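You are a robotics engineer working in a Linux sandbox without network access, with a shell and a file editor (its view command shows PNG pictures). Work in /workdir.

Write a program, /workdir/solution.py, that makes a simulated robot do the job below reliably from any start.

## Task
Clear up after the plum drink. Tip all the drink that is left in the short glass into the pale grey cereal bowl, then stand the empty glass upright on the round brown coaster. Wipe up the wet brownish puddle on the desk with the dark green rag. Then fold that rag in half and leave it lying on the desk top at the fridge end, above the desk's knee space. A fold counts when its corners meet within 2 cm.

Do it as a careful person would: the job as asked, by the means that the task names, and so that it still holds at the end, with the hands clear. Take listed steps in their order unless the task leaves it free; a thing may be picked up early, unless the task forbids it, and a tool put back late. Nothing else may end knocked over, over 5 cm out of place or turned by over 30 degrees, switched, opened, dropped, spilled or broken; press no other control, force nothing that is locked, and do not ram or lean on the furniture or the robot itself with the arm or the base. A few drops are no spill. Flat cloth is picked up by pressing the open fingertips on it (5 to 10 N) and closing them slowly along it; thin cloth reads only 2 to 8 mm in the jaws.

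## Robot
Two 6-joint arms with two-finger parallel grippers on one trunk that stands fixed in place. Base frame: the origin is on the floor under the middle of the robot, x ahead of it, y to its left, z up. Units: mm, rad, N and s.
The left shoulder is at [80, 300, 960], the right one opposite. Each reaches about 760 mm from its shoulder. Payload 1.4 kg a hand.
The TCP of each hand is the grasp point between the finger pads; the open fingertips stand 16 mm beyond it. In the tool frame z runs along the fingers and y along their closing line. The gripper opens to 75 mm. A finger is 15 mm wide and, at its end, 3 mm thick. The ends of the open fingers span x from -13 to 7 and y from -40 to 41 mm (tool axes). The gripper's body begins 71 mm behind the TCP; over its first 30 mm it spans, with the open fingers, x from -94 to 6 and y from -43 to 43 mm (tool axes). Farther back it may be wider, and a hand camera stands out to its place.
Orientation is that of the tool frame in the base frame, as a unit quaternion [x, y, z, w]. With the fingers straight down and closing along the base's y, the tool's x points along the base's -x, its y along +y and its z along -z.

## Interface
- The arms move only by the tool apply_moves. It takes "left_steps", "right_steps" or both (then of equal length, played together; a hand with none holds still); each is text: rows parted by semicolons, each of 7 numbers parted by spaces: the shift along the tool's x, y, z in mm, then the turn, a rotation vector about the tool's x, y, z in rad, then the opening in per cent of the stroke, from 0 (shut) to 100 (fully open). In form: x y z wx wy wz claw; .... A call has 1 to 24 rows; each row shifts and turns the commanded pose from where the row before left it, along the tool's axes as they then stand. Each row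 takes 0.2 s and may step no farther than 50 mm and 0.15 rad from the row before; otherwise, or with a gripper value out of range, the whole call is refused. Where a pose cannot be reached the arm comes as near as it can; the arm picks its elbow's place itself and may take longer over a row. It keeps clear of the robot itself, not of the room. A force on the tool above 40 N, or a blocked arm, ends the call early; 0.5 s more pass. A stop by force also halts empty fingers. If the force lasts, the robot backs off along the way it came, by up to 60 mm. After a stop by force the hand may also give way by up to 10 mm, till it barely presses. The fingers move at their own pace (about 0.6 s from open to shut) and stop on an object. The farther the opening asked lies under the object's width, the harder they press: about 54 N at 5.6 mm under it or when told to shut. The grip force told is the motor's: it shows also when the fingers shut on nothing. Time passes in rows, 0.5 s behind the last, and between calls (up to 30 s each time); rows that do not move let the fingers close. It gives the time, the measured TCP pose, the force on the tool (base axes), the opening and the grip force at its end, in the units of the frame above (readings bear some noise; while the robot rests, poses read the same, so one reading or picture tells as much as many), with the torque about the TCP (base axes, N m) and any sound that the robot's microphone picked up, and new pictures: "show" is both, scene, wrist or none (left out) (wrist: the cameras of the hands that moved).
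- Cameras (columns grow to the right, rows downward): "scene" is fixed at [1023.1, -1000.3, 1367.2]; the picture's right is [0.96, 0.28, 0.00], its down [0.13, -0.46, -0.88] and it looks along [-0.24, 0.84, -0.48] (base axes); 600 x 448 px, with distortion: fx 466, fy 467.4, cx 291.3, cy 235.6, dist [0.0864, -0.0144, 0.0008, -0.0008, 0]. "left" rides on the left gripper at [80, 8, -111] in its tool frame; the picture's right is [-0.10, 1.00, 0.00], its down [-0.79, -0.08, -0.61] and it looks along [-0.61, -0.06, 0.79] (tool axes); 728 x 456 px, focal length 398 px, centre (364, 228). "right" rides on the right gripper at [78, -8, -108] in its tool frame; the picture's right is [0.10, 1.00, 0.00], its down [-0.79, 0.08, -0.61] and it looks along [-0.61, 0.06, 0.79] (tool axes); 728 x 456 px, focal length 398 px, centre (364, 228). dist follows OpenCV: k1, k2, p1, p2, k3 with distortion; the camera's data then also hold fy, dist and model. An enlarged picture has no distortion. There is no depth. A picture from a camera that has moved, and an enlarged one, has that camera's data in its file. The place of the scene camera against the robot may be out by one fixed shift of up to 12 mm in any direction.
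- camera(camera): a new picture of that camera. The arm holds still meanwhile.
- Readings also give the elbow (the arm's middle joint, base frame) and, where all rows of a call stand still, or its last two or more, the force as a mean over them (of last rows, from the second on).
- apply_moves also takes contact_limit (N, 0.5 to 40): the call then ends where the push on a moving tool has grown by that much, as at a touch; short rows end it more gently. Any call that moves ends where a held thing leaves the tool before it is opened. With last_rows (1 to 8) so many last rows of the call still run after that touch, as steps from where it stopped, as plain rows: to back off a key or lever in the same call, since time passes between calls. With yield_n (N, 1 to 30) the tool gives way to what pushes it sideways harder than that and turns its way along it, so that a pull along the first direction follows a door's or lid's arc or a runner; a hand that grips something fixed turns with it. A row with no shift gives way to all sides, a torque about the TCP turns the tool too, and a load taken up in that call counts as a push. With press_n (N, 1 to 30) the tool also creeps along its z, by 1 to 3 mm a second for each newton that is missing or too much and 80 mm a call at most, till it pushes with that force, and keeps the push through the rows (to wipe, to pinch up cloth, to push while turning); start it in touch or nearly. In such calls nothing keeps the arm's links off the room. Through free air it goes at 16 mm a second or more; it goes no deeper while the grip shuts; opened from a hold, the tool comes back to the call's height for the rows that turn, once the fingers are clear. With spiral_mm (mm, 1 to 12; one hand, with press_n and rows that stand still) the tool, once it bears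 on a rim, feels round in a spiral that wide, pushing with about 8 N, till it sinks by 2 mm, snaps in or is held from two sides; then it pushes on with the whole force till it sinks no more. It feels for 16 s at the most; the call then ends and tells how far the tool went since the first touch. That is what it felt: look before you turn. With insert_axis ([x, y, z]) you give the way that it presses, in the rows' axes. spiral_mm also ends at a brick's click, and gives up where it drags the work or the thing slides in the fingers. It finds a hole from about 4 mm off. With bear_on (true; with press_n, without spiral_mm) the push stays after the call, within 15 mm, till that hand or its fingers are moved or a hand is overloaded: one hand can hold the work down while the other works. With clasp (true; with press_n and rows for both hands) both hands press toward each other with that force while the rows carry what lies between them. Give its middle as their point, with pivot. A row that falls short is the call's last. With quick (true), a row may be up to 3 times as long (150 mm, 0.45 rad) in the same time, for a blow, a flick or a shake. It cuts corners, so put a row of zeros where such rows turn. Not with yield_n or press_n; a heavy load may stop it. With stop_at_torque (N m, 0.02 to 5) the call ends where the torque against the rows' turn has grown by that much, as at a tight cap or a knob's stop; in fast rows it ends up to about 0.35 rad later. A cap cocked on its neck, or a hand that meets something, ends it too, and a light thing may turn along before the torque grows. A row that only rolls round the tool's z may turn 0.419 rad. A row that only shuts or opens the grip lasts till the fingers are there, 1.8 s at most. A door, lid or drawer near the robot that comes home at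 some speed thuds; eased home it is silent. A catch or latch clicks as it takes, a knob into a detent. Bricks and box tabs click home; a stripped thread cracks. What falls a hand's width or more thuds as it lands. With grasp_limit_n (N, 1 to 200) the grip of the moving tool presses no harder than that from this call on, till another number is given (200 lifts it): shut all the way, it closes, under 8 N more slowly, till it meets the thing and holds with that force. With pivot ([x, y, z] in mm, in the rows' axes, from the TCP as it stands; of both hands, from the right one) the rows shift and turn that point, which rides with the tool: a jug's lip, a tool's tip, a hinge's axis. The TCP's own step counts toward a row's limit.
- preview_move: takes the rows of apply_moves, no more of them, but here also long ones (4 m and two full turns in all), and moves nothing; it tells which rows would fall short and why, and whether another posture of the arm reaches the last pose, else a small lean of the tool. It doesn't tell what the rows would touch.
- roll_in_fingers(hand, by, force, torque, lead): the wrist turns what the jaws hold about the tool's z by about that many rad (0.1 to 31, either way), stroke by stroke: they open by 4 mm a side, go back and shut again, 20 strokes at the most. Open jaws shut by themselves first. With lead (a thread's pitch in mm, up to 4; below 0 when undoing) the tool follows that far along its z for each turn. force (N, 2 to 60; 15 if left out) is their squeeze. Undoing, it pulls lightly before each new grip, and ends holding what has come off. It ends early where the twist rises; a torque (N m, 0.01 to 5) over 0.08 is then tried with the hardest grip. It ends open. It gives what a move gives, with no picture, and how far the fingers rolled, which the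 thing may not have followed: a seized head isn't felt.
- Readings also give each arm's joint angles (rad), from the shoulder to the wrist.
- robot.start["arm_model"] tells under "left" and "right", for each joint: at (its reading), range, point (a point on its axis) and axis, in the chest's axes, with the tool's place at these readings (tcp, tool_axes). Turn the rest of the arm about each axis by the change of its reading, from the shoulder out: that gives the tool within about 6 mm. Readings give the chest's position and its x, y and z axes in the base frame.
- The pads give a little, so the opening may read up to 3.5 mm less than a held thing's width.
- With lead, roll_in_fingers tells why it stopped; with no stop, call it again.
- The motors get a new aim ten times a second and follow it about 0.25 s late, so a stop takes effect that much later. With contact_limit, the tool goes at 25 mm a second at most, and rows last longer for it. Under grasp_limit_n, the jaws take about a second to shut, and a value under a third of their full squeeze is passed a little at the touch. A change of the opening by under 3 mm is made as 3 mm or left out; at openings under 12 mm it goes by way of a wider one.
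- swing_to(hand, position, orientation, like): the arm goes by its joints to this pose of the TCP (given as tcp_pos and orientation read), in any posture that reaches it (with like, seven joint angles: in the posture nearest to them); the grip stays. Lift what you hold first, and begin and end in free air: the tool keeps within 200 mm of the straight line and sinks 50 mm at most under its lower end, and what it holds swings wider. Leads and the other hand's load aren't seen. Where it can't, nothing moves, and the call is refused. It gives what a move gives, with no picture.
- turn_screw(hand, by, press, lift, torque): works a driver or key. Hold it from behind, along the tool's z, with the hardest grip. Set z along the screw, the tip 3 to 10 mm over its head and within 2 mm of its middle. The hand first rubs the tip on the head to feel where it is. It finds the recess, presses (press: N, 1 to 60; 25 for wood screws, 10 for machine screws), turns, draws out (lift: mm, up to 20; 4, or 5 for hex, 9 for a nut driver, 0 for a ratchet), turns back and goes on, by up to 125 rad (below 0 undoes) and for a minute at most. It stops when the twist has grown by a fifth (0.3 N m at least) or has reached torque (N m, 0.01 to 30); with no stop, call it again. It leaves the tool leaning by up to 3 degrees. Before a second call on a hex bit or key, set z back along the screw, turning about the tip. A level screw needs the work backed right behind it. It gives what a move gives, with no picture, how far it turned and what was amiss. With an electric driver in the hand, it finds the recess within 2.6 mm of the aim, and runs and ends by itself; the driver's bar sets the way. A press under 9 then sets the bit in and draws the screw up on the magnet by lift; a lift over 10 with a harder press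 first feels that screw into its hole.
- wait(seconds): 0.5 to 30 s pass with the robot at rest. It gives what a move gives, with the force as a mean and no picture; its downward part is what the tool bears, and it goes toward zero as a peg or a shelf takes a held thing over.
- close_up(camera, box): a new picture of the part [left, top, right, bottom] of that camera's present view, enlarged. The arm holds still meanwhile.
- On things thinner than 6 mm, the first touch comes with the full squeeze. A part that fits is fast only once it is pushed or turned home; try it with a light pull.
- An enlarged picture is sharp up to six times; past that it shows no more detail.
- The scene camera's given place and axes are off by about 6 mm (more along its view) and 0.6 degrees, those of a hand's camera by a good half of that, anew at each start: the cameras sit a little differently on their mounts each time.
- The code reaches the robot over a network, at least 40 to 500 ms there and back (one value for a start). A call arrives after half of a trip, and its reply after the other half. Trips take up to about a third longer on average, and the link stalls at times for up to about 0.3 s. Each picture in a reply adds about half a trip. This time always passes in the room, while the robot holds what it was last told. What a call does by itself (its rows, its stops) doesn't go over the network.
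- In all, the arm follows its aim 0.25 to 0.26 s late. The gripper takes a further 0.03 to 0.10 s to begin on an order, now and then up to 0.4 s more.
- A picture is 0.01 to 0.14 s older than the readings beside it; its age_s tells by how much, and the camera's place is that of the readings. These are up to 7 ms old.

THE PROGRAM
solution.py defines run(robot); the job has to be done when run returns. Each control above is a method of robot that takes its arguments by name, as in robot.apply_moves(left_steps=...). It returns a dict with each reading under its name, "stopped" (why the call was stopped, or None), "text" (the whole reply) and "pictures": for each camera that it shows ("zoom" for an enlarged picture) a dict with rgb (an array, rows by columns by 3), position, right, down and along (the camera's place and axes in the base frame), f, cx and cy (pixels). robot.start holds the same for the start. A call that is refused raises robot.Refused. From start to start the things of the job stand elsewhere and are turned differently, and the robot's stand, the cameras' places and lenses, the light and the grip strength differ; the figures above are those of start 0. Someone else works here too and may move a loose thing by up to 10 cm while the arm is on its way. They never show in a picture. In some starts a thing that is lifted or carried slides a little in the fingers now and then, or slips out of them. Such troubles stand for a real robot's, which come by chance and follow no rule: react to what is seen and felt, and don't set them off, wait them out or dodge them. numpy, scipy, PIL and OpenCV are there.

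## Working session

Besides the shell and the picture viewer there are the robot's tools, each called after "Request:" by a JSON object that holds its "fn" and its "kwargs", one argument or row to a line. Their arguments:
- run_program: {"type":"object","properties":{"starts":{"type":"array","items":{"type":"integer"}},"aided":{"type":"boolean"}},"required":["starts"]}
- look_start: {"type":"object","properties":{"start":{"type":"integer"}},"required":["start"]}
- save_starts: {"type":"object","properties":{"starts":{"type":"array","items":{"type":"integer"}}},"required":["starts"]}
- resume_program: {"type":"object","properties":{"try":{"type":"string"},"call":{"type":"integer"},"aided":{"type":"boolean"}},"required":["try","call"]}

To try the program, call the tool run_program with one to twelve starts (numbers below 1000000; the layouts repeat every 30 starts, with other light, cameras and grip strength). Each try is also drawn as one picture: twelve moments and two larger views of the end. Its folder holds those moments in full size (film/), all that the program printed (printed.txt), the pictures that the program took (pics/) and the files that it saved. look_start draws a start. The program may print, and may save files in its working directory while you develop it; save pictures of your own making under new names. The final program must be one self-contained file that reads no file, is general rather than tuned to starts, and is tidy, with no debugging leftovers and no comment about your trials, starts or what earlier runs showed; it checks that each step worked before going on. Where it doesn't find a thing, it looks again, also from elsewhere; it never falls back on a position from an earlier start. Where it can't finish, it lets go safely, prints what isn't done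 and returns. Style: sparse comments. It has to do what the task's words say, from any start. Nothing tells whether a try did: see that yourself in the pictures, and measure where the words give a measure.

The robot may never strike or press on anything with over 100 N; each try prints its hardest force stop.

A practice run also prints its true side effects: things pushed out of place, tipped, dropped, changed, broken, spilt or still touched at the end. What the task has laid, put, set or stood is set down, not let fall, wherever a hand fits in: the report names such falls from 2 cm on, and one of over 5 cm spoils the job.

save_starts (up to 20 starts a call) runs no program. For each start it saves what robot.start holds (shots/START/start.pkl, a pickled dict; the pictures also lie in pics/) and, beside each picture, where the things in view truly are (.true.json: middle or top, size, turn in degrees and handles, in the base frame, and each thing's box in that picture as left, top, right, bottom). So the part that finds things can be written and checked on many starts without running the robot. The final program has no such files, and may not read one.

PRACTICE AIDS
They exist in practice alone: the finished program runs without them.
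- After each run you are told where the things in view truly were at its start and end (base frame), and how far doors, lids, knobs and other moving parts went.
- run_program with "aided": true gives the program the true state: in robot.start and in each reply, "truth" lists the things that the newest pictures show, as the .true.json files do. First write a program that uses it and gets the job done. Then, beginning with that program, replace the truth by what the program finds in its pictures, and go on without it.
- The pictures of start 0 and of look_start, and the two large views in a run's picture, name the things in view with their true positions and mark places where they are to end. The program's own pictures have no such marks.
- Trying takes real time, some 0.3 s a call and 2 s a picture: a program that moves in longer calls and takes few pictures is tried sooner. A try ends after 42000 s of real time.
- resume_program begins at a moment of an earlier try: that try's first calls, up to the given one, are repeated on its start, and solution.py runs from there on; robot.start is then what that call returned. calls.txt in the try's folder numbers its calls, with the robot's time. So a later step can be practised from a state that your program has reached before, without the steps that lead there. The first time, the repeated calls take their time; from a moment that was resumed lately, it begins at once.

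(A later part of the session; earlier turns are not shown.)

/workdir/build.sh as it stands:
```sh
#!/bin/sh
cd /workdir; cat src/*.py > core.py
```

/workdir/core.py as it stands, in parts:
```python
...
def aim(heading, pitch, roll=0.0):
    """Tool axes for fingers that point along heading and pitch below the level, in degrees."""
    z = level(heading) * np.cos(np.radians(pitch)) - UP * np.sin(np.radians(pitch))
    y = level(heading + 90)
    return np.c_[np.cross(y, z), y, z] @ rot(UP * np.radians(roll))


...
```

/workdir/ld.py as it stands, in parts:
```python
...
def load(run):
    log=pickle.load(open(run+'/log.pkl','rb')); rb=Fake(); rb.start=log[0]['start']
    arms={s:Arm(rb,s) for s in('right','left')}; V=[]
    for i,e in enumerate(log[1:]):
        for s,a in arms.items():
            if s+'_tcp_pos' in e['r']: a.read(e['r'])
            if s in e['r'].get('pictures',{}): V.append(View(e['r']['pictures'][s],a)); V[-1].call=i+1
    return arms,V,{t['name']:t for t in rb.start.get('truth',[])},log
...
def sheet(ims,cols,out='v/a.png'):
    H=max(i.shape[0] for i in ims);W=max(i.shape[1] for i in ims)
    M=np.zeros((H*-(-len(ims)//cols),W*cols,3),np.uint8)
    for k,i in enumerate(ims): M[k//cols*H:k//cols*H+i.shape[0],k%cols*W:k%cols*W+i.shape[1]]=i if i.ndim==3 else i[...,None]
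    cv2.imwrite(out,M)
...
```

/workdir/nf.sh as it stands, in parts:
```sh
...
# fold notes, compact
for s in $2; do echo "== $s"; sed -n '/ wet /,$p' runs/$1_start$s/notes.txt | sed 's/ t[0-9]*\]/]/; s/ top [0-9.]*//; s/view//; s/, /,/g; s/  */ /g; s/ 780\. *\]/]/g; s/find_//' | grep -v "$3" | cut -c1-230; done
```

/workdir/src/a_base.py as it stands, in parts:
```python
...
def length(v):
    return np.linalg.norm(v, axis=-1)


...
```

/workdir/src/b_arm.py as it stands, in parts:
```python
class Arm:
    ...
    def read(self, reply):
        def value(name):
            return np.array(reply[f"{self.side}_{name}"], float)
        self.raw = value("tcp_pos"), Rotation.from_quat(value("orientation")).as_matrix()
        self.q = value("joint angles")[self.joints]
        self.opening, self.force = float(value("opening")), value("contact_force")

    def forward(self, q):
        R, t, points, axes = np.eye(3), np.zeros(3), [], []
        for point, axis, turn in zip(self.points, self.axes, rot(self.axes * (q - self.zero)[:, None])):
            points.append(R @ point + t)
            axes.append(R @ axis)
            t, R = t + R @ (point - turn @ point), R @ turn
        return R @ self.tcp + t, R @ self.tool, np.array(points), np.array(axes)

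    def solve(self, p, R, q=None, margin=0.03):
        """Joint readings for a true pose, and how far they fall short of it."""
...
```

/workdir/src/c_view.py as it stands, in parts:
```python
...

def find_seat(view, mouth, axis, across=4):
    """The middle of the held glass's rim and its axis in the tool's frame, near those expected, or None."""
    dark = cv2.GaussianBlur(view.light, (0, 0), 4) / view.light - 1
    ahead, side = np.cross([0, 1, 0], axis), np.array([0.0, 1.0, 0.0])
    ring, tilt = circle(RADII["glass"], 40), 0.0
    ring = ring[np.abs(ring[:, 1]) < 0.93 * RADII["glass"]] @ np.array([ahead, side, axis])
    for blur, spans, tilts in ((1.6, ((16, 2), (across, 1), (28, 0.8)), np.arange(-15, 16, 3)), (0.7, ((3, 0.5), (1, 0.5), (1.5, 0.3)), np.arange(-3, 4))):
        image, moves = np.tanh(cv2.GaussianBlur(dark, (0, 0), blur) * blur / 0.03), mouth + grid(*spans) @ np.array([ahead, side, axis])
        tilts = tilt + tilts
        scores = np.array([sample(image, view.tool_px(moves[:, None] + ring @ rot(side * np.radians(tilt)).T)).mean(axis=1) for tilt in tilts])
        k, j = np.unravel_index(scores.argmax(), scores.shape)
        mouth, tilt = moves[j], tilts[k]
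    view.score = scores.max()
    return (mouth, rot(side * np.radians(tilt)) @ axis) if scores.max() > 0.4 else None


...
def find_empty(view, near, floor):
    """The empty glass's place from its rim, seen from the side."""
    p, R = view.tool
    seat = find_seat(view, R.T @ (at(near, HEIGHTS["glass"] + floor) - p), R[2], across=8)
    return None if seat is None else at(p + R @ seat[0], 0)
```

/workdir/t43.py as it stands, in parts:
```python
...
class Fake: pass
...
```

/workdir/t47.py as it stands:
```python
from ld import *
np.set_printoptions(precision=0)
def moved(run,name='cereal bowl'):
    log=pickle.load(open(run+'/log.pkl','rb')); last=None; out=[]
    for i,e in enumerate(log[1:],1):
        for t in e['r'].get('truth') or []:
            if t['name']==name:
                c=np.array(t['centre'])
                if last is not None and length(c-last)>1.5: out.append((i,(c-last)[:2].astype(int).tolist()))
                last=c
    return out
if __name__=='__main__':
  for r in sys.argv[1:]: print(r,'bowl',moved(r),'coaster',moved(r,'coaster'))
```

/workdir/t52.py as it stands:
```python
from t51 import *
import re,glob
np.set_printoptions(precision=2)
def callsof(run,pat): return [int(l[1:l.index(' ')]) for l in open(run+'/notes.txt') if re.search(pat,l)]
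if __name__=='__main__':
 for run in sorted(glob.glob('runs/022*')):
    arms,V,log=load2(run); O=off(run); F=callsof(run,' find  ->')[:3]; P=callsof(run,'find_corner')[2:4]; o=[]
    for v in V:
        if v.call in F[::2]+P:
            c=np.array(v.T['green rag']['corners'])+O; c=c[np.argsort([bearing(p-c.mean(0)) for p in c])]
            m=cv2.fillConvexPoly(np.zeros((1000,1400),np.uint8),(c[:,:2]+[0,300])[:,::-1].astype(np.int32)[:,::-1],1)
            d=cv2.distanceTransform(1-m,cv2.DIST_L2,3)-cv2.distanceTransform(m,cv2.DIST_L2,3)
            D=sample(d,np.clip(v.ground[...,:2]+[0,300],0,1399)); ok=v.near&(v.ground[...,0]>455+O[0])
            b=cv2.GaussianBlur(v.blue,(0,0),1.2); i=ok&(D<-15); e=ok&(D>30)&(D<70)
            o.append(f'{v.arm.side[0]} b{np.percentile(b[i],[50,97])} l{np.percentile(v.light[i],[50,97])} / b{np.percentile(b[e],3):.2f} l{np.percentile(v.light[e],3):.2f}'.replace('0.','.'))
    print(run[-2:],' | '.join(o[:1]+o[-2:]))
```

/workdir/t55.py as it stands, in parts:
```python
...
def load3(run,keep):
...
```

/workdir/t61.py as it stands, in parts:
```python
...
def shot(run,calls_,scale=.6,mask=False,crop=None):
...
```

```bash
cd /workdir; for s in 56 30; do echo "=== $s"; sed '/ wet /,$d' runs/026_start$s/notes.txt | sed 's/  */ /g' | cut -c1-220 | head -28; done; python3 t47.py runs/026_start*; grep -h misfit runs/026*/notes.txt | awk '{printf "%s ",$NF}'
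```

```text
=== 56
places {'glass': [780.0, -243.0], 'bowl': [764.0, -50.0], 'coaster': [581.0, -235.0], 'puddle': [563.0, 24.0]}
offset [12.6 2.6 0. ]
[22 t24] desk_edges -> (453.5,326.8) 
[25 t48] find_place rightview glass -> [ 779.6 -242.2 780. ] score 0.83 true [ 780.6 -242.4 816. ]
[29 t53] find_drink rightview -> [ 785.7 -240.4 780. ] true [ 780.6 -242.4 816. ]
[37 t68] find_place rightview glass -> [ 748.9 -245. 780. ] score 0.80 true [ 751.6 -243.4 816. ]
[41 t72] find_drink rightview -> [ 757. -244.1 780. ] true [ 751.6 -243.4 816. ]
[43 t76] take -> None open 68.0 trim [-1.5 -0.1 -8.1] mouth [-31.3 -0. -9.2] foot [ 748.8 -244.4 780. ] full True true [ 751.6 -243.4 816. ] tilt 0
[49 t85] find_place leftview bowl -> [765.7 -50.5 780. ] score 0.79 true [763.6 -50.4 814. ]
[49 t85] way_to_pour -> (85,20,114) open 66.0 trim [ 6.5 -0.3 28. ] mouth [-31.3 -0. -9.2] foot [ 693.6 -249.1 888.9] full True true [ 693.6 -246.4 888. ] tilt 0
[53 t92] find_place leftview bowl -> [762.2 -47.6 780. ] score 0.51 true [763.6 -50.4 814. ]
[57 t105] find_drink rightview -> None true [666.6 -82.4 927. ]
[57 t105] pour -> None open 65.3 trim [ 6.5 -0.3 28. ] mouth [-31.3 -0. -9.2] foot [666.7 -82.9 936.9] full False true [666.6 -82.4 927. ] tilt 1
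 STOP 58 stopped in row 9 (right hand): the held thing left the tool; the commanded pose is now the measured one
[62 t114] find_place rightview glass -> None score 0.03 true [568.6 -98.4 815. ]
[64 t118] find_place rightview glass -> None score 0.03 true [568.6 -98.4 815. ]
[66 t121] find_place rightview glass -> None score 0.11 true [568.6 -98.4 815. ]
[68 t124] find_place rightview glass -> None score 0.09 true [568.6 -98.4 815. ]
[70 t127] find_place rightview glass -> None score 0.15 true [568.6 -98.4 815. ]
[72 t131] find_place rightview glass -> None score 0.11 true [568.6 -98.4 815. ]
[74 t134] find_place rightview glass -> None score 0.06 true [568.6 -98.4 815. ]
[76 t137] find_place rightview glass -> None score 0.12 true [568.6 -98.4 815. ]
=== 30
places {'glass': [827.0, -273.0], 'coaster': [572.0, -224.0], 'bowl': [768.0, -96.0], 'puddle': [557.0, 15.0]}
offset [ 7.2 -6.3 0. ]
[22 t26] desk_edges -> (446.7,316.1) 
[25 t54] find_place rightview glass -> [ 825.1 -271.5 780. ] score 0.76 true [ 826.2 -272.3 816. ]
[29 t59] find_drink rightview -> [ 830.4 -271.4 780. ] true [ 826.2 -272.3 816. ]
[36 t75] find_place rightview glass -> [ 752.1 -276.3 780. ] score 0.79 true [ 754.2 -275.3 816. ]
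[40 t80] find_drink rightview -> [ 759.4 -276.4 780. ] true [ 754.2 -275.3 816. ]
[42 t84] take -> None open 69.0 trim [-2.4 -0.1 -6. ] mouth [-28.4 -0. -8.5] foot [ 752.1 -276.8 780. ] full True true [ 754.2 -275.3 816. ] tilt 0
 STOP 43 stopped in row 12 (right hand): the held thing left the tool; the commanded pose is now the measured one
[47 t95] find_place rightview glass -> [ 689.8 -278.3 780. ] score 0.75 true [ 692.2 -279.3 816. ]
[51 t100] find_drink rightview -> [ 693.6 -280.6 780. ] true [ 692.2 -279.3 816. ]
[56 t108] take -> None open 67.8 trim [ 1. -3.7 -3.4] mouth [-26.1 0. -7.6] foot [ 689.9 -282.4 780. ] full True true [ 692.2 -280.3 816. ] tilt 0
[62 t117] find_place leftview bowl -> [768.4 -96.7 780. ] score 0.80 true [767.2 -96.3 814. ]
[62 t117] way_to_pour -> (80,10,114) open 67.8 trim [ 8.6 -0.7 31.4] mouth [-28.3 0.5 -6.6] foot [ 692.2 -281.4 900.4] full True true [ 693.2 -283.3 933. ] tilt 0
[69 t128] find_place leftview bowl -> [766.1 -94.4 780. ] score 0.58 true [767.2 -96.3 814. ]
[74 t142] find_drink rightview -> None true [ 679.2 -118.3 968. ]
[74 t142] pour -> None open 67.3 trim [ 6.9 1.8 27.4] mouth [-26.4 0.5 -6. ] foot [ 676.2 -117.9 934.5] full False true [ 679.2 -118.3 968. ] tilt 1
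[77 t149] find_place leftview coaster -> [ 574.2 -225.4 780. ] score 0.56 true [ 573.2 -224.3 783. ]
[80 t152] find_place leftview coaster -> [ 574.4 -225.7 780. ] score 0.56 true [ 573.2 -224.3 783. ]
[88 t165] set_down -> None open 75.0 trim [ 7.3 -0.4 12.5] mouth [-28. 0. -4.1] foot [ 539.7 -228.5 870.9] full False true [ 575.2 -222.3 822. ] tilt 0
[91 t171] find_place rightview glass -> [ 573.3 -222.2 780. ] score 0.80 true [ 575.2 -222.3 822. ]
[92 t171] find_place rightview coaster -> [ 570.6 -223.9 780. ] score 0.41 true [ 573.2 -224.3 783. ]
[92 t171] stand -> True open 75.0 trim [0. 0. 0.] mouth [-28. 0. -4.1] foot [ 440.4 -243.2 875.7] full False true [ 575.2 -222.3 822. ] tilt 0
[95 t175] find -> Rag[[447, 283], [624, 308], [658, 143], [480, 113]] turn 8 w 178 d 170 own [[446, 281, 783], [449, 266, 790], [626, 300, 790], [625, 303, 783]] gaps 17 8 open 0.53 top 793.0
[97 t179] misfit leftview -> 2.4 
runs/026_start18 bowl [] coaster []
runs/026_start22 bowl [] coaster []
runs/026_start28 bowl [] coaster []
runs/026_start30 bowl [] coaster []
runs/026_start31 bowl [] coaster []
runs/026_start34 bowl [] coaster []
runs/026_start35 bowl [] coaster []
runs/026_start39 bowl [] coaster []
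runs/026_start54 bowl [(42, [-3, 0]), (45, [4, -6])] coaster []
runs/026_start56 bowl [(54, [15, 4])] coaster []
runs/026_start59 bowl [] coaster []
runs/026_start68 bowl [] coaster []
5.5 3.4 2.4 3.0 3.7 3.6 2.4 2.7 2.2 4.0 7.7 4.6 5.3 6.2 6.2 5.4 6.4 5.5 6.4 12.7 2.6 5.5 3.8 3.8 
```

View /workdir/runs/026_start56/film.png

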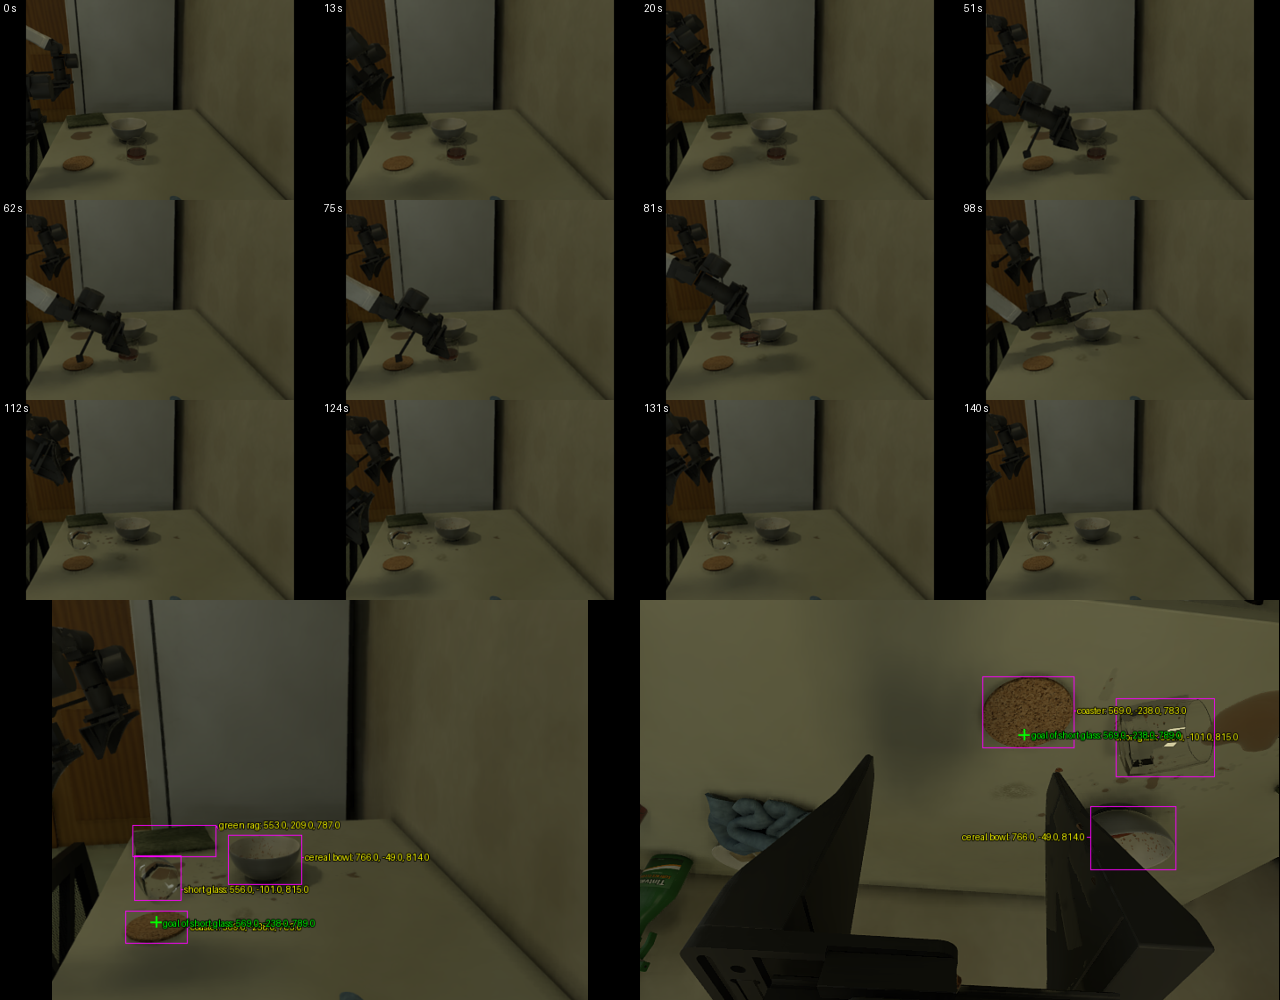

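```bash
cd /workdir && cat > t64.py <<'EOF'
from t55 import *
def glasslog(run,a,b):
    log=pickle.load(open(run+'/log.pkl','rb')); rb=Fake(); rb.start=log[0]['start']; arm=Arm(rb,'right'); arm.errors=log[0]['errors']['right']; O=off(run)
    for i in range(a,b+1):
        e=log[i]; r=e['r']
        if 'right_steps' not in e['kw']: continue
        arm.read(r); p,R=arm.pose; g=next((t for t in r.get('truth') or [] if t['name']=='short glass'),None)
        print(i,len(e['kw']['right_steps'].split(';')),'t',r['time'],p,'o',r['right_opening'],r['right_grasp_force'],None if g is None else (np.array(g['centre'])+O,R.T@(np.array(g['centre'])+O-p),g.get('tilt')),(r['stopped'] or '')[:25],[r[k] for k in r if 'sound' in k])
if __name__=='__main__': glasslog(sys.argv[1],int(sys.argv[2]),int(sys.argv[3]))
EOF
python3 t64.py runs/026_start56 42 58; echo; python3 t64.py runs/026_start30 41 45;  python3 t64.py runs/026_start30 56 74; python3 - <<'EOF'
import sys; sys.path.insert(0,'/workdir')
from t61 import *
sheet(shot('runs/026_start56',[47,52],.65)+shot('runs/026_start30',[36,47,62,77],.65),3)
EOF
```

```text
42 10 t 75.2 [ 739. -245.  820.] o 75.0 0.0 (array([ 752., -243.,  816.]), array([-3.,  0., 13.]), 0)  []
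43 2 t 76.5 [ 739. -245.  821.] o 68.0 59.8 (array([ 752., -243.,  816.]), array([-3.,  1., 13.]), 0)  []
44 12 t 79.5 [ 680. -250.  919.] o 66.0 59.3 (array([ 686., -247.,  877.]), array([30.,  2., 31.]), 3)  []
45 3 t 80.7 [ 685. -250.  930.] o 66.0 59.1 (array([ 694., -246.,  887.]), array([30.,  3., 31.]), 0)  []
46 2 t 81.7 [ 685. -250.  930.] o 66.0 59.5 (array([ 694., -246.,  887.]), array([30.,  3., 31.]), 0)  []
50 24 t 91.2 [738. -93. 945.] o 66.0 59.9 (array([ 753., -102.,  912.]), array([27.,  5., 25.]), 35)  []
51 1 t 92.0 [737. -93. 936.] o 66.0 59.6 (array([ 748., -105.,  897.]), array([33.,  9., 25.]), 34)  []
54 24 t 98.4 [755. -70. 947.] o 65.6 57.9 (array([794., -86., 961.]), array([30.,  3., 32.]), 112)  []
55 2 t 99.4 [755. -70. 948.] o 65.6 57.4 (array([794., -86., 961.]), array([30.,  3., 32.]), 112)  []
56 24 t 104.8 [658. -85. 978.] o 65.3 55.4 (array([667., -82., 927.]), array([37.,  1., 36.]), 1)  []
58 14 t 107.7 [ 588. -217. 1001.] o 0.0 42.1 (array([ 565., -102.,  816.]), array([163., 118.,  85.]), 88) stopped in row 9 (right h []

41 10 t 83.2 [ 744. -277.  823.] o 75.0 0.0 (array([ 754., -275.,  816.]), array([ 1.,  1., 13.]), 0)  []
42 2 t 84.4 [ 744. -277.  824.] o 69.0 54.1 (array([ 754., -275.,  816.]), array([ 1.,  1., 13.]), 0)  []
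43 12 t 88.0 [ 690. -278.  948.] o 0.0 38.5 (array([ 692., -279.,  816.]), array([108.,  -1.,  75.]), 0) stopped in row 12 (right  []
44 2 t 89.7 [ 690. -278.  948.] o 74.8 0.1 (array([ 692., -279.,  816.]), array([108.,  -1.,  75.]), 0)  []
45 10 t 92.4 [ 648. -280. 1021.] o 74.8 0.1 (array([ 692., -279.,  816.]), array([145.,  -0., 151.]), 0)  []
56 2 t 108.2 [ 682. -283.  826.] o 67.8 53.8 (array([ 692., -280.,  816.]), array([ 3.,  2., 14.]), 0)  []
57 11 t 111.1 [ 674. -284.  926.] o 67.8 54.2 (array([ 684., -283.,  913.]), array([ 4.,  0., 16.]), 5)  []
58 3 t 112.4 [ 683. -283.  945.] o 67.8 53.7 (array([ 693., -283.,  933.]), array([ 4., -1., 16.]), 0)  []
59 2 t 113.5 [ 683. -282.  945.] o 67.8 54.0 (array([ 693., -283.,  933.]), array([ 4., -1., 15.]), 0)  []
63 24 t 123.2 [ 750. -136.  953.] o 67.8 53.6 (array([ 760., -131.,  941.]), array([ 2.,  4., 16.]), 36)  []
64 1 t 124.1 [ 750. -136.  953.] o 67.8 54.5 (array([ 760., -131.,  941.]), array([ 2.,  4., 16.]), 36)  []
65 3 t 125.4 [ 745. -136.  924.] o 67.8 54.0 (array([ 754., -131.,  911.]), array([ 3.,  5., 16.]), 35)  []
66 3 t 126.7 [ 749. -134.  945.] o 67.8 53.8 (array([ 759., -129.,  933.]), array([ 2.,  5., 16.]), 35)  []
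67 2 t 127.9 [ 747. -134.  941.] o 67.8 54.0 (array([ 757., -130.,  929.]), array([ 3.,  4., 16.]), 35)  []
70 24 t 134.7 [ 766. -110.  947.] o 67.8 53.4 (array([ 779., -108.,  946.]), array([ 0.,  3., 13.]), 113)  []
71 2 t 135.8 [ 766. -110.  947.] o 67.8 53.9 (array([ 779., -108.,  946.]), array([ 1.,  3., 13.]), 113)  []
72 24 t 141.3 [ 667. -121.  981.] o 67.3 51.5 (array([ 679., -118.,  968.]), array([ 4., -1., 17.]), 1)  []
73 1 t 142.2 [ 667. -121.  981.] o 67.3 51.8 (array([ 679., -118.,  968.]), array([ 4., -1., 17.]), 1)  []
```

View /workdir/v/a.png

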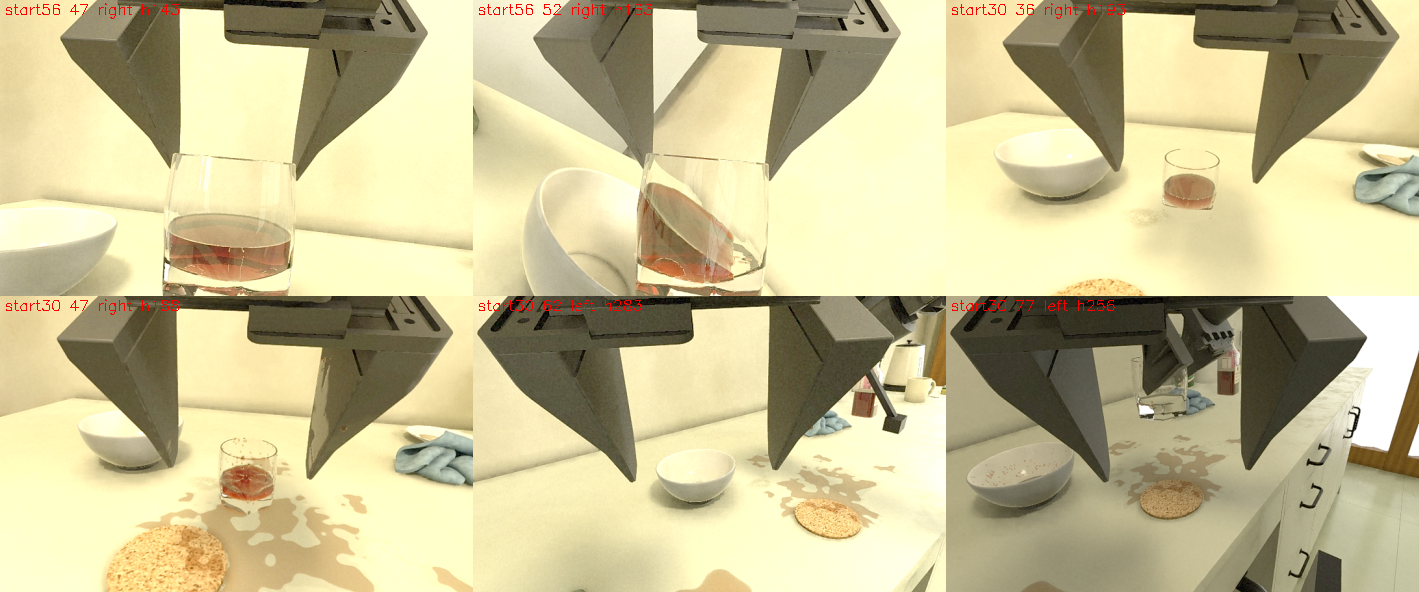

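```bash
cd /workdir && grep -n "take\|way_to\|pour " runs/026_start54/notes.txt | sed 's/  */ /g' | cut -c1-200; python3 t64.py runs/026_start54 33 48; cat > t65.py <<'EOF'
from t64 import *
np.set_printoptions(precision=0)
def seats(run):
    log=pickle.load(open(run+'/log.pkl','rb')); O=off(run); keep=[]; op=75
    for i,e in enumerate(log[1:],1):
        op=e['r'].get('right_opening',op)
        if e['call']=='camera' and e['kw']['camera']=='right' and 60<op<73 and i>22: keep.append(i)
    del log
    R=aim(0,33); mouth,axis=R.T@np.array([8,0,30.]),R[2]; o=''
    for v in load3(run,keep):
        r=find_seat(v,mouth,axis); mouth,axis=r or (mouth,axis); p,A=v.tool; g=A.T@(np.array(v.T['short glass']['centre'])+O-p)
        o+=f' | {v.call} s{v.score:.2f} h{mouth@axis:.0f}/{g@axis+36:.0f} a{(mouth-g)@np.cross([0,1,0],axis):.0f} o{v.opening}'
    print(run[5:8],run[-2:],o,flush=True)
if __name__=='__main__':
  for p in sys.argv[1:]:
    for run in sorted(glob.glob(f'runs/{p}*')):
        if run[-11:]!='024_start28': seats(run)
EOF
python3 - <<'EOF'
p='/workdir/src/c_view.py'; s=open(p).read()
s=s.replace('''def find_seat(view, mouth, axis, across=4):
    """The middle of the held glass's rim and its axis in the tool's frame, near those expected, or None."""
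''','''def find_seat(view, mouth, axis, across=4, sunk=16):
    """The middle of the held glass's rim and its axis in the tool's frame, near or below those expected, or None."""
''').replace("    for blur, spans, tilts in ((1.6,","    mouth = mouth - sunk * axis\n    for blur, spans, tilts in ((1.6,").replace("R[2], across=8)","R[2], across=8, sunk=0)")
open(p,'w').write(s)
EOF
./build.sh; export OMP_NUM_THREADS=1; python3 t65.py 026
```

```text
6:[31 t59] take -> None open 69.3 trim [-2.5 0.2 -6.4] mouth [-32.2 0. -8.2] foot [ 676.2 -254.9 780. ] full True true [ 677.6 -256.2 816. ] tilt 0
8:[37 t68] way_to_pour -> (75,0,114) open 69.3 trim [13.3 3.3 34.5] mouth [-32.9 0. -8.6] foot [ 675.9 -254.5 893.3] full True true [ 677.6 -255.2 926. ] tilt 1
11:[49 t92] pour -> None open 69.1 trim [22.5 4.1 45. ] mouth [-32.3 0. -8.6] foot [ 668.2 -108. 919.8] full False true [ 670.6 -109.2 952. ] tilt 2
33 4 t 63.1 [ 666. -255.  933.] o 69.3 54.1 (array([ 678., -255.,  925.]), array([-0., -1., 14.]), 1)  []
34 2 t 64.2 [ 666. -255.  933.] o 69.3 53.9 (array([ 678., -255.,  925.]), array([ 0., -1., 14.]), 1)  []
38 24 t 73.7 [ 740. -121.  963.] o 69.3 54.3 (array([ 721., -122.,  890.]), array([49., 53., 22.]), 35)  []
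39 1 t 74.5 [ 731. -124.  929.] o 69.3 54.2 (array([ 718., -123.,  889.]), array([26., 31., 14.]), 35)  []
40 2 t 76.0 [ 720. -126.  892.] o 69.3 54.3 (array([ 721., -121.,  886.]), array([-0.,  5.,  6.]), 34)  []
41 3 t 77.3 [ 739. -120.  922.] o 69.3 54.0 (array([ 725., -120.,  881.]), array([29., 31., 12.]), 34)  []
42 2 t 78.3 [ 726. -123.  883.] o 69.3 54.4 (array([ 731., -116.,  890.]), array([-10.,  -3.,   0.]), 34)  []
45 24 t 84.9 [746. -82. 944.] o 69.1 53.5 (array([755., -72., 941.]), array([-7.,  0., 11.]), 114)  []
46 2 t 85.9 [746. -82. 944.] o 69.1 53.7 (array([755., -72., 941.]), array([-7.,  0., 11.]), 114)  []
47 24 t 91.4 [ 660. -111.  960.] o 69.1 53.2 (array([ 672., -109.,  952.]), array([ 0., -2., 14.]), 2)  []
48 1 t 92.2 [ 660. -111.  960.] o 69.1 53.6 (array([ 671., -109.,  952.]), array([ 1., -2., 14.]), 2)  []
026 18  | 38 s0.97 h24/22 a-2 o69.1 | 44 s0.86 h24/22 a-3 o68.9 | 49 s0.97 h24/20 a-3 o68.9 | 54 s0.92 h24/24 a-2 o68.9 | 58 s0.91 h24/25 a-2 o68.9
026 22  | 38 s1.00 h-13/25 a17 o67.6 | 44 s1.00 h-47/26 a34 o67.3 | 49 s0.94 h-47/25 a52 o67.3 | 54 s0.99 h-51/24 a57 o66.9 | 58 s1.00 h-51/24 a70 o66.9
026 28  | 38 s0.95 h-14/23 a14 o67.5 | 46 s0.95 h-30/24 a31 o67.2 | 52 s0.93 h-36/20 a38 o67.2 | 57 s0.93 h-31/24 a56 o67.2 | 61 s0.97 h-27/23 a69 o67.2
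026 30  | 60 s0.97 h27/24 a-2 o67.8 | 68 s0.84 h27/25 a-4 o67.8 | 74 s0.95 h26/23 a-2 o67.3 | 79 s0.94 h26/25 a0 o67.3 | 84 s0.96 h26/25 a-1 o67.3
026 31  | 40 s0.96 h20/17 a-4 o68.8 | 45 s0.92 h21/18 a-2 o68.8 | 50 s0.98 h21/17 a-1 o68.8 | 55 s0.92 h21/20 a0 o68.8 | 60 s0.95 h-18/21 a12 o68.8
026 34  | 36 s1.00 h-11/26 a11 o69.1 | 41 s1.00 h-42/30 a31 o69.1 | 47 s0.91 h-42/28 a44 o69.1 | 52 s0.92 h-41/32 a65 o69.1 | 56 s0.88 h-41/32 a69 o69.1
026 35  | 39 s0.90 h15/11 a1 o66.9 | 45 s0.94 h14/11 a1 o66.9 | 50 s0.83 h8/6 a-6 o66.5 | 55 s0.85 h10/9 a-0 o66.5 | 59 s0.85 h10/8 a5 o66.5
026 39  | 39 s1.00 h-14/24 a-5 o69.0 | 46 s0.85 h-28/30 a16 o69.0 | 52 s0.86 h-44/28 a32 o68.2 | 57 s0.83 h-44/30 a41 o68.2 | 61 s0.82 h-44/29 a55 o68.2
026 54  | 35 s0.99 h-7/28 a13 o69.3 | 43 s0.95 h-27/42 a18 o69.3 | 49 s1.00 h-20/29 a24 o69.1 | 54 s1.00 h-20/32 a12 o69.1 | 59 s1.00 h-20/33 a9 o69.1
026 56  | 47 s0.81 h-4/-7 a-1 o66.0 | 52 s0.81 h-4/-6 a22 o66.0 | 57 s0.95 h-12/-15 a21 o65.3
026 59  | 61 s1.00 h-10/30 a11 o69.0 | 69 s1.00 h-23/31 a28 o69.0 | 74 s0.99 h-23/29 a39 o69.0 | 79 s0.99 h-22/32 a53 o69.0 | 83 s0.96 h-22/32 a66 o69.0
026 68  | 51 s1.00 h-5/30 a-1 o68.1 | 57 s0.94 h-19/32 a10 o68.1 | 62 s0.87 h-18/32 a22 o68.0 | 67 s0.94 h-17/34 a39 o68.0 | 71 s0.96 h-18/34 a47 o68.0
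```

```bash
cd /workdir && python3 - <<'EOF'
import pickle,numpy as np
from core import *
np.set_printoptions(precision=1,suppress=True,linewidth=200)
def show(run,a,b):
  log=pickle.load(open(run+'/log.pkl','rb'))
  for i in range(a,b):
    e=log[i]; r=e['r']; g=next((t['centre'] for t in r.get('truth') or [] if t['name']=='short glass'),None)
    if 'right_steps' in e['kw']:
        rows=np.array([x.split() for x in e['kw']['right_steps'].split(';')],float); R=Rotation.from_quat(r['right_orientation']).as_matrix()
        print(i,len(rows),'cmd',R@rows[-6:,:3].sum(0),r['time'],r['right_tcp_pos'],np.round(r['right_joint angles'],2).tolist(),r['right_contact_force'],g,[k for k in r if k.startswith('right ') and 'allow' not in k])
    else: print(i,e['kw'],r.get('time'),r.get('right_tcp_pos'),g)
show('runs/026_start54',37,47); print(); show('runs/026_start30',63,71)
EOF
```

```text
37 {'camera': 'left'} None None [690.0, -251.0, 926.0]
38 24 cmd [23.1 -6.9  2.1] 73.7 [743.6, -112.0, 983.9] [0.31, 1.14, 0.0, 0.46, 0.42, 1.57, -0.72] [-12.5, -4.5, -3.1] [733.0, -118.0, 890.0] []
39 1 cmd [0. 0. 0.] 74.5 [735.9, -114.4, 949.2] [0.31, 1.15, 0.0, 0.52, 0.44, 1.56, -0.72] [-34.0, -9.3, -10.3] [730.0, -119.0, 889.0] []
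40 2 cmd [2.5 0.5 6. ] 76.0 [726.2, -115.8, 910.4] [0.31, 1.17, 0.0, 0.57, 0.45, 1.56, -0.7] [16.5, 6.3, -1.2] [733.0, -117.0, 886.0] []
41 3 cmd [13.2  3.2  3.3] 77.3 [743.9, -110.4, 942.7] [0.3, 1.19, 0.0, 0.5, 0.39, 1.55, -0.7] [-22.8, -7.8, -5.0] [737.0, -116.0, 881.0] []
42 2 cmd [-5.9 -2.9  1.8] 78.3 [732.1, -113.2, 901.9] [0.3, 1.18, 0.0, 0.6, 0.38, 1.55, -0.7] [19.0, 5.9, -2.3] [743.0, -112.0, 890.0] []
43 {'camera': 'right'} None None [742.0, -113.0, 887.0]
44 {'camera': 'left'} None None [745.0, -112.0, 895.0]
45 24 cmd [0. 0. 0.] 84.9 [733.4, -79.6, 968.1] [0.38, 1.19, 0.0, 1.22, -0.98, 1.61, -2.0] [-0.6, 0.2, 3.1] [767.0, -68.0, 941.0] []
46 2 cmd [0. 0. 0.] 85.9 [733.4, -79.6, 968.1] [0.38, 1.19, 0.0, 1.22, -0.99, 1.61, -2.0] [-1.6, 0.1, 2.5] [767.0, -68.0, 941.0] []

63 24 cmd [23.5 -5.6 -0.3] 123.2 [742.0, -132.4, 948.0] [0.28, 1.23, 0.0, 0.35, 0.54, 1.55, -0.69] [-3.2, -0.8, -1.1] [753.0, -125.0, 941.0] []
64 1 cmd [0. 0. 0.] 124.1 [742.0, -132.4, 948.1] [0.28, 1.23, 0.0, 0.35, 0.54, 1.55, -0.69] [-3.1, -1.3, -0.6] [753.0, -125.0, 941.0] []
65 3 cmd [ -3.6   1.1 -13. ] 125.4 [737.0, -132.0, 919.5] [0.28, 1.19, 0.0, 0.52, 0.45, 1.55, -0.69] [3.8, 2.0, -2.8] [747.0, -125.0, 911.0] []
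66 3 cmd [ 3.1  1.7 15.1] 126.7 [741.2, -130.4, 940.7] [0.28, 1.19, 0.0, 0.46, 0.47, 1.54, -0.69] [4.5, 1.3, -1.9] [752.0, -123.0, 933.0] []
67 2 cmd [-2.2 -0.4 -5.8] 127.9 [739.2, -130.4, 936.7] [0.28, 1.19, 0.0, 0.47, 0.47, 1.54, -0.69] [-0.9, -0.2, -2.0] [750.0, -124.0, 929.0] []
68 {'camera': 'right'} None None [750.0, -124.0, 929.0]
69 {'camera': 'left'} None None [750.0, -124.0, 929.0]
70 24 cmd [0. 0. 0.] 134.7 [761.5, -107.8, 942.1] [0.33, 1.27, 0.0, 1.08, -0.86, 1.6, -1.96] [-4.7, -2.7, 1.3] [772.0, -102.0, 946.0] []
```

```bash
cd /workdir && cat > t66.py <<'EOF'
from t55 import *
np.set_printoptions(precision=1)
def stretch(run,lim=-2.0):
    log=pickle.load(open(run+'/log.pkl','rb')); rb=Fake(); rb.start=log[0]['start']; arms=[Arm(rb,s) for s in('right','left')]; o=''; fk=0
    for i,e in enumerate(log[1:],1):
        if e['call']!='apply_moves': continue
        r=e['r']
        for a in arms:
            a.read(r); fk=max(fk,length(a.forward(a.q)[0]-a.raw[0]))
            if a.side+'_steps' not in e['kw']: continue
            p,R=a.sent; ex=[]
            w=a.tool.T@(a.points[3]-a.tcp)
            for row in np.array([x.split() for x in e['kw'][a.side+'_steps'].split(';')],float):
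                p,R=p+R@row[:3],R@rot(row[3:6])
            a.sent=a.raw if r['stopped'] or any('out of reach' in k for k in r) else (p,R)
            a.limits[0,2]=0.24; q,short=a.solve(p,R,margin=0.0)
            if q[2]<.42 or length(a.force)>20: o+=f' {a.side[0]}{i}:e{q[2]:.2f},s{short:.0f},F{length(a.force):.0f}'
    print(run[5:8],run[-2:],f'fk{fk:.1f}',o[:330],flush=True)
if __name__=='__main__':
  for p in sys.argv[1:]:
    for run in sorted(glob.glob(f'runs/{p}*')):
        if run[-11:]!='024_start28': stretch(run)
EOF
export OMP_NUM_THREADS=1; python3 t66.py 026 023_start13; python3 - <<'EOF'
import sys; sys.path.insert(0,'/workdir')
from t61 import *
sheet(shot('runs/026_start54',[43,44],.65)+shot('runs/026_start30',[68,69],.65),2)
EOF
```

```text
026 18 fk1.4 
026 22 fk1.5 
026 28 fk1.3 
026 30 fk1.3  r30:e0.37,s0,F3 r31:e0.37,s0,F5 r63:e0.39,s0,F3 r64:e0.39,s0,F3
026 31 fk1.2 
026 34 fk1.2 
026 35 fk1.4 
026 39 fk1.5 
026 54 fk1.2  r39:e0.44,s0,F37 r41:e0.28,s0,F25 r42:e0.54,s0,F20
026 56 fk1.0 
026 59 fk1.5 
026 68 fk1.6 
023 13 fk1.4 
```

View /workdir/v/a.png

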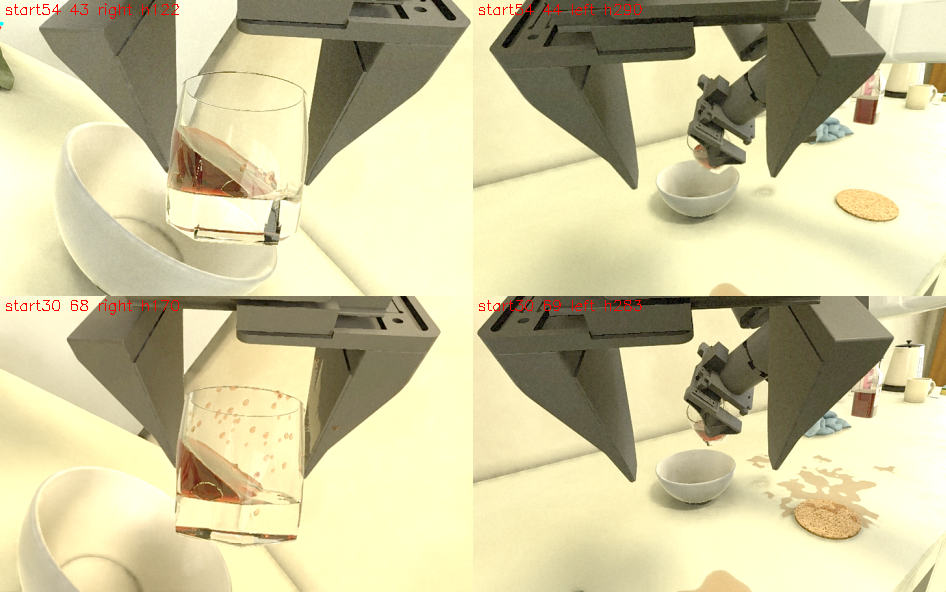

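```bash
cd /workdir && cat > solution.py <<'EOF'
import numpy as np
def run(robot):
    def show(tag,r):
        T={t["name"]:t for t in r["truth"]}
        print(tag,r.get("time"),r.get("right_tcp_pos"),np.round(r["right_joint angles"],3)[[1,3,4]].tolist(),r["right_contact_force"],T["short glass"]["centre"],T["cereal bowl"]["centre"][:2])
    robot.camera(camera="left")
    for k in range(7): show("wait",robot.wait(seconds=0.5+0.07*k))
    show("back",robot.apply_moves(right_steps="0 0 -8 0 0 0 0;0 0 -8 0 0 0 0"))
    for k in range(3): show("wait",robot.wait(seconds=0.5+0.1*k))
EOF
python3 - <<'EOF'
import pickle,numpy as np
log=pickle.load(open('/workdir/runs/023_start13/log.pkl','rb'))
for i in (44,45,47): r=log[i]['r']; print(i,r.get('left_joint angles'),r.get('left_contact_force'))
log=pickle.load(open('/workdir/runs/026_start54/log.pkl','rb')); print(log[38]['r']['text'][-700:]); print(log[38]['kw']['right_steps'].replace(';','\n')[-520:])
EOF
```

```text
44 [0.37, 1.141, 0.0, 0.571, 0.951, 1.58, 0.021] [-6.6, 2.9, -2.3]
45 [0.374, 0.494, 0.0, 1.035, 1.328, 1.581, 0.03] [5.9, -2.5, 4.4]
47 [0.333, 0.881, 0.0, 1.141, 0.621, 1.555, -0.042] [3.2, -1.7, 1.2]
act_force: [-5.1, 4.1, -2.4]
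left_wrist_torque: [-0.02, -0.02, 0.02]
left_opening: 75.0
left_grasp_force: 0.1
left_joint angles: [0.501, 0.576, 0.0, 1.0, 1.014, 1.567, -0.005]
left_elbow: [204.0, 221.0, 1180.9]
right_tcp_pos: [743.6, -112.0, 983.9]
right_orientation: [-0.418, 0.739, -0.105, 0.517]
right_contact_force: [-12.5, -4.5, -3.1]
right_wrist_torque: [0.05, -0.13, -0.02]
right_opening: 69.3
right_grasp_force: 54.3
right_joint angles: [0.307, 1.145, 0.0, 0.461, 0.422, 1.566, -0.717]
right_elbow: [308.2, -221.1, 1069.0]
right joints allow a turn about the tool's z of: [0.175, -1.222]
chest position: [0.1, 0.0, 959.9]
chest axes: [[1.0, 0.0, -0.0001], [0.0, 1.0, 0.0], [0.0001, 0.0, 1.0]]
.8699 -3.9100 1.9804 -0.0012 0.0071 -0.0602 0.0000
-0.6471 -3.9580 1.9703 -0.0012 0.0071 -0.0602 0.0000
-0.4218 -3.9925 1.9619 -0.0012 0.0071 -0.0602 0.0000
-0.1947 -4.0133 1.9550 -0.0012 0.0071 -0.0602 0.0000
-0.2939 -3.4890 3.3551 0.0021 -0.0033 -0.0643 0.0000
-0.0584 -3.4934 3.3628 0.0021 -0.0033 -0.0643 0.0000
0.1769 -3.4827 3.3698 0.0021 -0.0033 -0.0643 0.0000
0.4111 -3.4568 3.3760 0.0021 -0.0033 -0.0643 0.0000
0.6432 -3.4160 3.3813 0.0021 -0.0033 -0.0643 0.0000
0.0000 0.0000 0.0000 0.0000 0.0000 0.0000 0.0000
```

Request:
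{"fn": "resume_program", "kwargs": {
  "try": "026_start54",
  "call": 38,
  "aided": true
}}

```text
start 54: the program ran to its end; ended at 88 s after 12 calls; force stops 1, the hardest at 40 N; side effects: glass is still touched; picture: runs/027_start54/film.png
truly, at the start (base frame, mm): short glass middle [690.0, -252.0, 816.0], turned -109.0 degrees; cereal bowl middle [753.0, -81.0, 814.0], turned 116.0 degrees; coaster middle [568.0, -327.0, 783.0], turned 17.0 degrees; green rag middle [553.0, 209.0, 787.0], its own corners [[446.0, 281.0, 783.0], [449.0, 266.0, 790.0], [626.0, 300.0, 790.0], [625.0, 303.0, 783.0]], 53% lying open; desk top fridge end top [790.0, -90.0, 780.0], turned -90.0 degrees; wide desk drawer middle [652.0, -76.0, 670.0], slid to 0.0 (shut 0.0, open 340.0)
truly, at the end (base frame, mm): short glass middle [725.0, -119.0, 887.0], turned -68.0 degrees; cereal bowl middle [753.0, -82.0, 814.0], turned 116.0 degrees; coaster middle [568.0, -327.0, 783.0], turned 17.0 degrees; green rag middle [553.0, 209.0, 787.0], its own corners [[446.0, 281.0, 783.0], [449.0, 266.0, 790.0], [626.0, 300.0, 790.0], [625.0, 303.0, 783.0]], 53% lying open; desk top fridge end top [790.0, -90.0, 780.0], turned -90.0 degrees; wide desk drawer middle [652.0, -76.0, 670.0], slid to 0.0 (shut 0.0, open 340.0)
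truly, parts that move: wide desk drawer slides from 0 (shut) to 340 (open) mm: 0 at the start, 0 to 0 on the way, 0 at the end; top desk drawer slides from 0 (shut) to 340 (open) mm: 0 at the start, 0 to 0 on the way, 0 at the end; chair seat turns from 0 (shut) to 360 (open) degrees: 0 at the start, 0 to 0 on the way, 0 at the end
wait 75.1 [728.2, -115.5, 915.5] [1.183, 0.539, 0.466] [14.3, 5.1, -1.4] [730.0, -119.0, 885.0] [753.0, -81.0]
wait 76.3 [730.7, -114.6, 913.5] [1.19, 0.541, 0.445] [15.7, 6.3, -0.7] [734.0, -117.0, 881.0] [752.0, -81.0]
wait 77.5 [730.7, -114.5, 913.6] [1.19, 0.541, 0.445] [15.1, 4.7, -1.0] [734.0, -117.0, 881.0] [752.0, -81.0]
wait 78.8 [730.7, -114.4, 913.7] [1.19, 0.543, 0.445] [15.2, 5.2, -1.0] [734.0, -117.0, 881.0] [753.0, -81.0]
wait 80.2 [730.7, -114.4, 913.7] [1.19, 0.543, 0.445] [14.5, 5.3, -1.0] [734.0, -117.0, 881.0] [753.0, -81.0]
wait 81.7 [730.6, -114.3, 913.8] [1.189, 0.543, 0.445] [15.8, 4.2, -1.3] [734.0, -117.0, 881.0] [753.0, -81.0]
wait 83.2 [730.5, -114.2, 913.9] [1.189, 0.543, 0.445] [14.3, 4.4, -2.3] [734.0, -117.0, 881.0] [753.0, -82.0]
back 84.2 [710.5, -120.0, 910.9] [1.072, 0.75, 0.407] [19.2, 6.5, -2.2] [730.0, -117.0, 909.0] [753.0, -82.0]
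wait 85.3 [714.5, -118.8, 918.6] [1.066, 0.747, 0.384] [16.2, 5.3, -0.6] [725.0, -119.0, 888.0] [753.0, -82.0]
wait 86.5 [714.5, -118.8, 918.6] [1.066, 0.749, 0.384] [16.0, 5.3, 0.2] [725.0, -119.0, 887.0] [753.0, -82.0]
wait 87.8 [714.5, -118.9, 918.6] [1.066, 0.749, 0.382] [15.3, 5.4, -1.2] [725.0, -119.0, 887.0] [753.0, -82.0]
```

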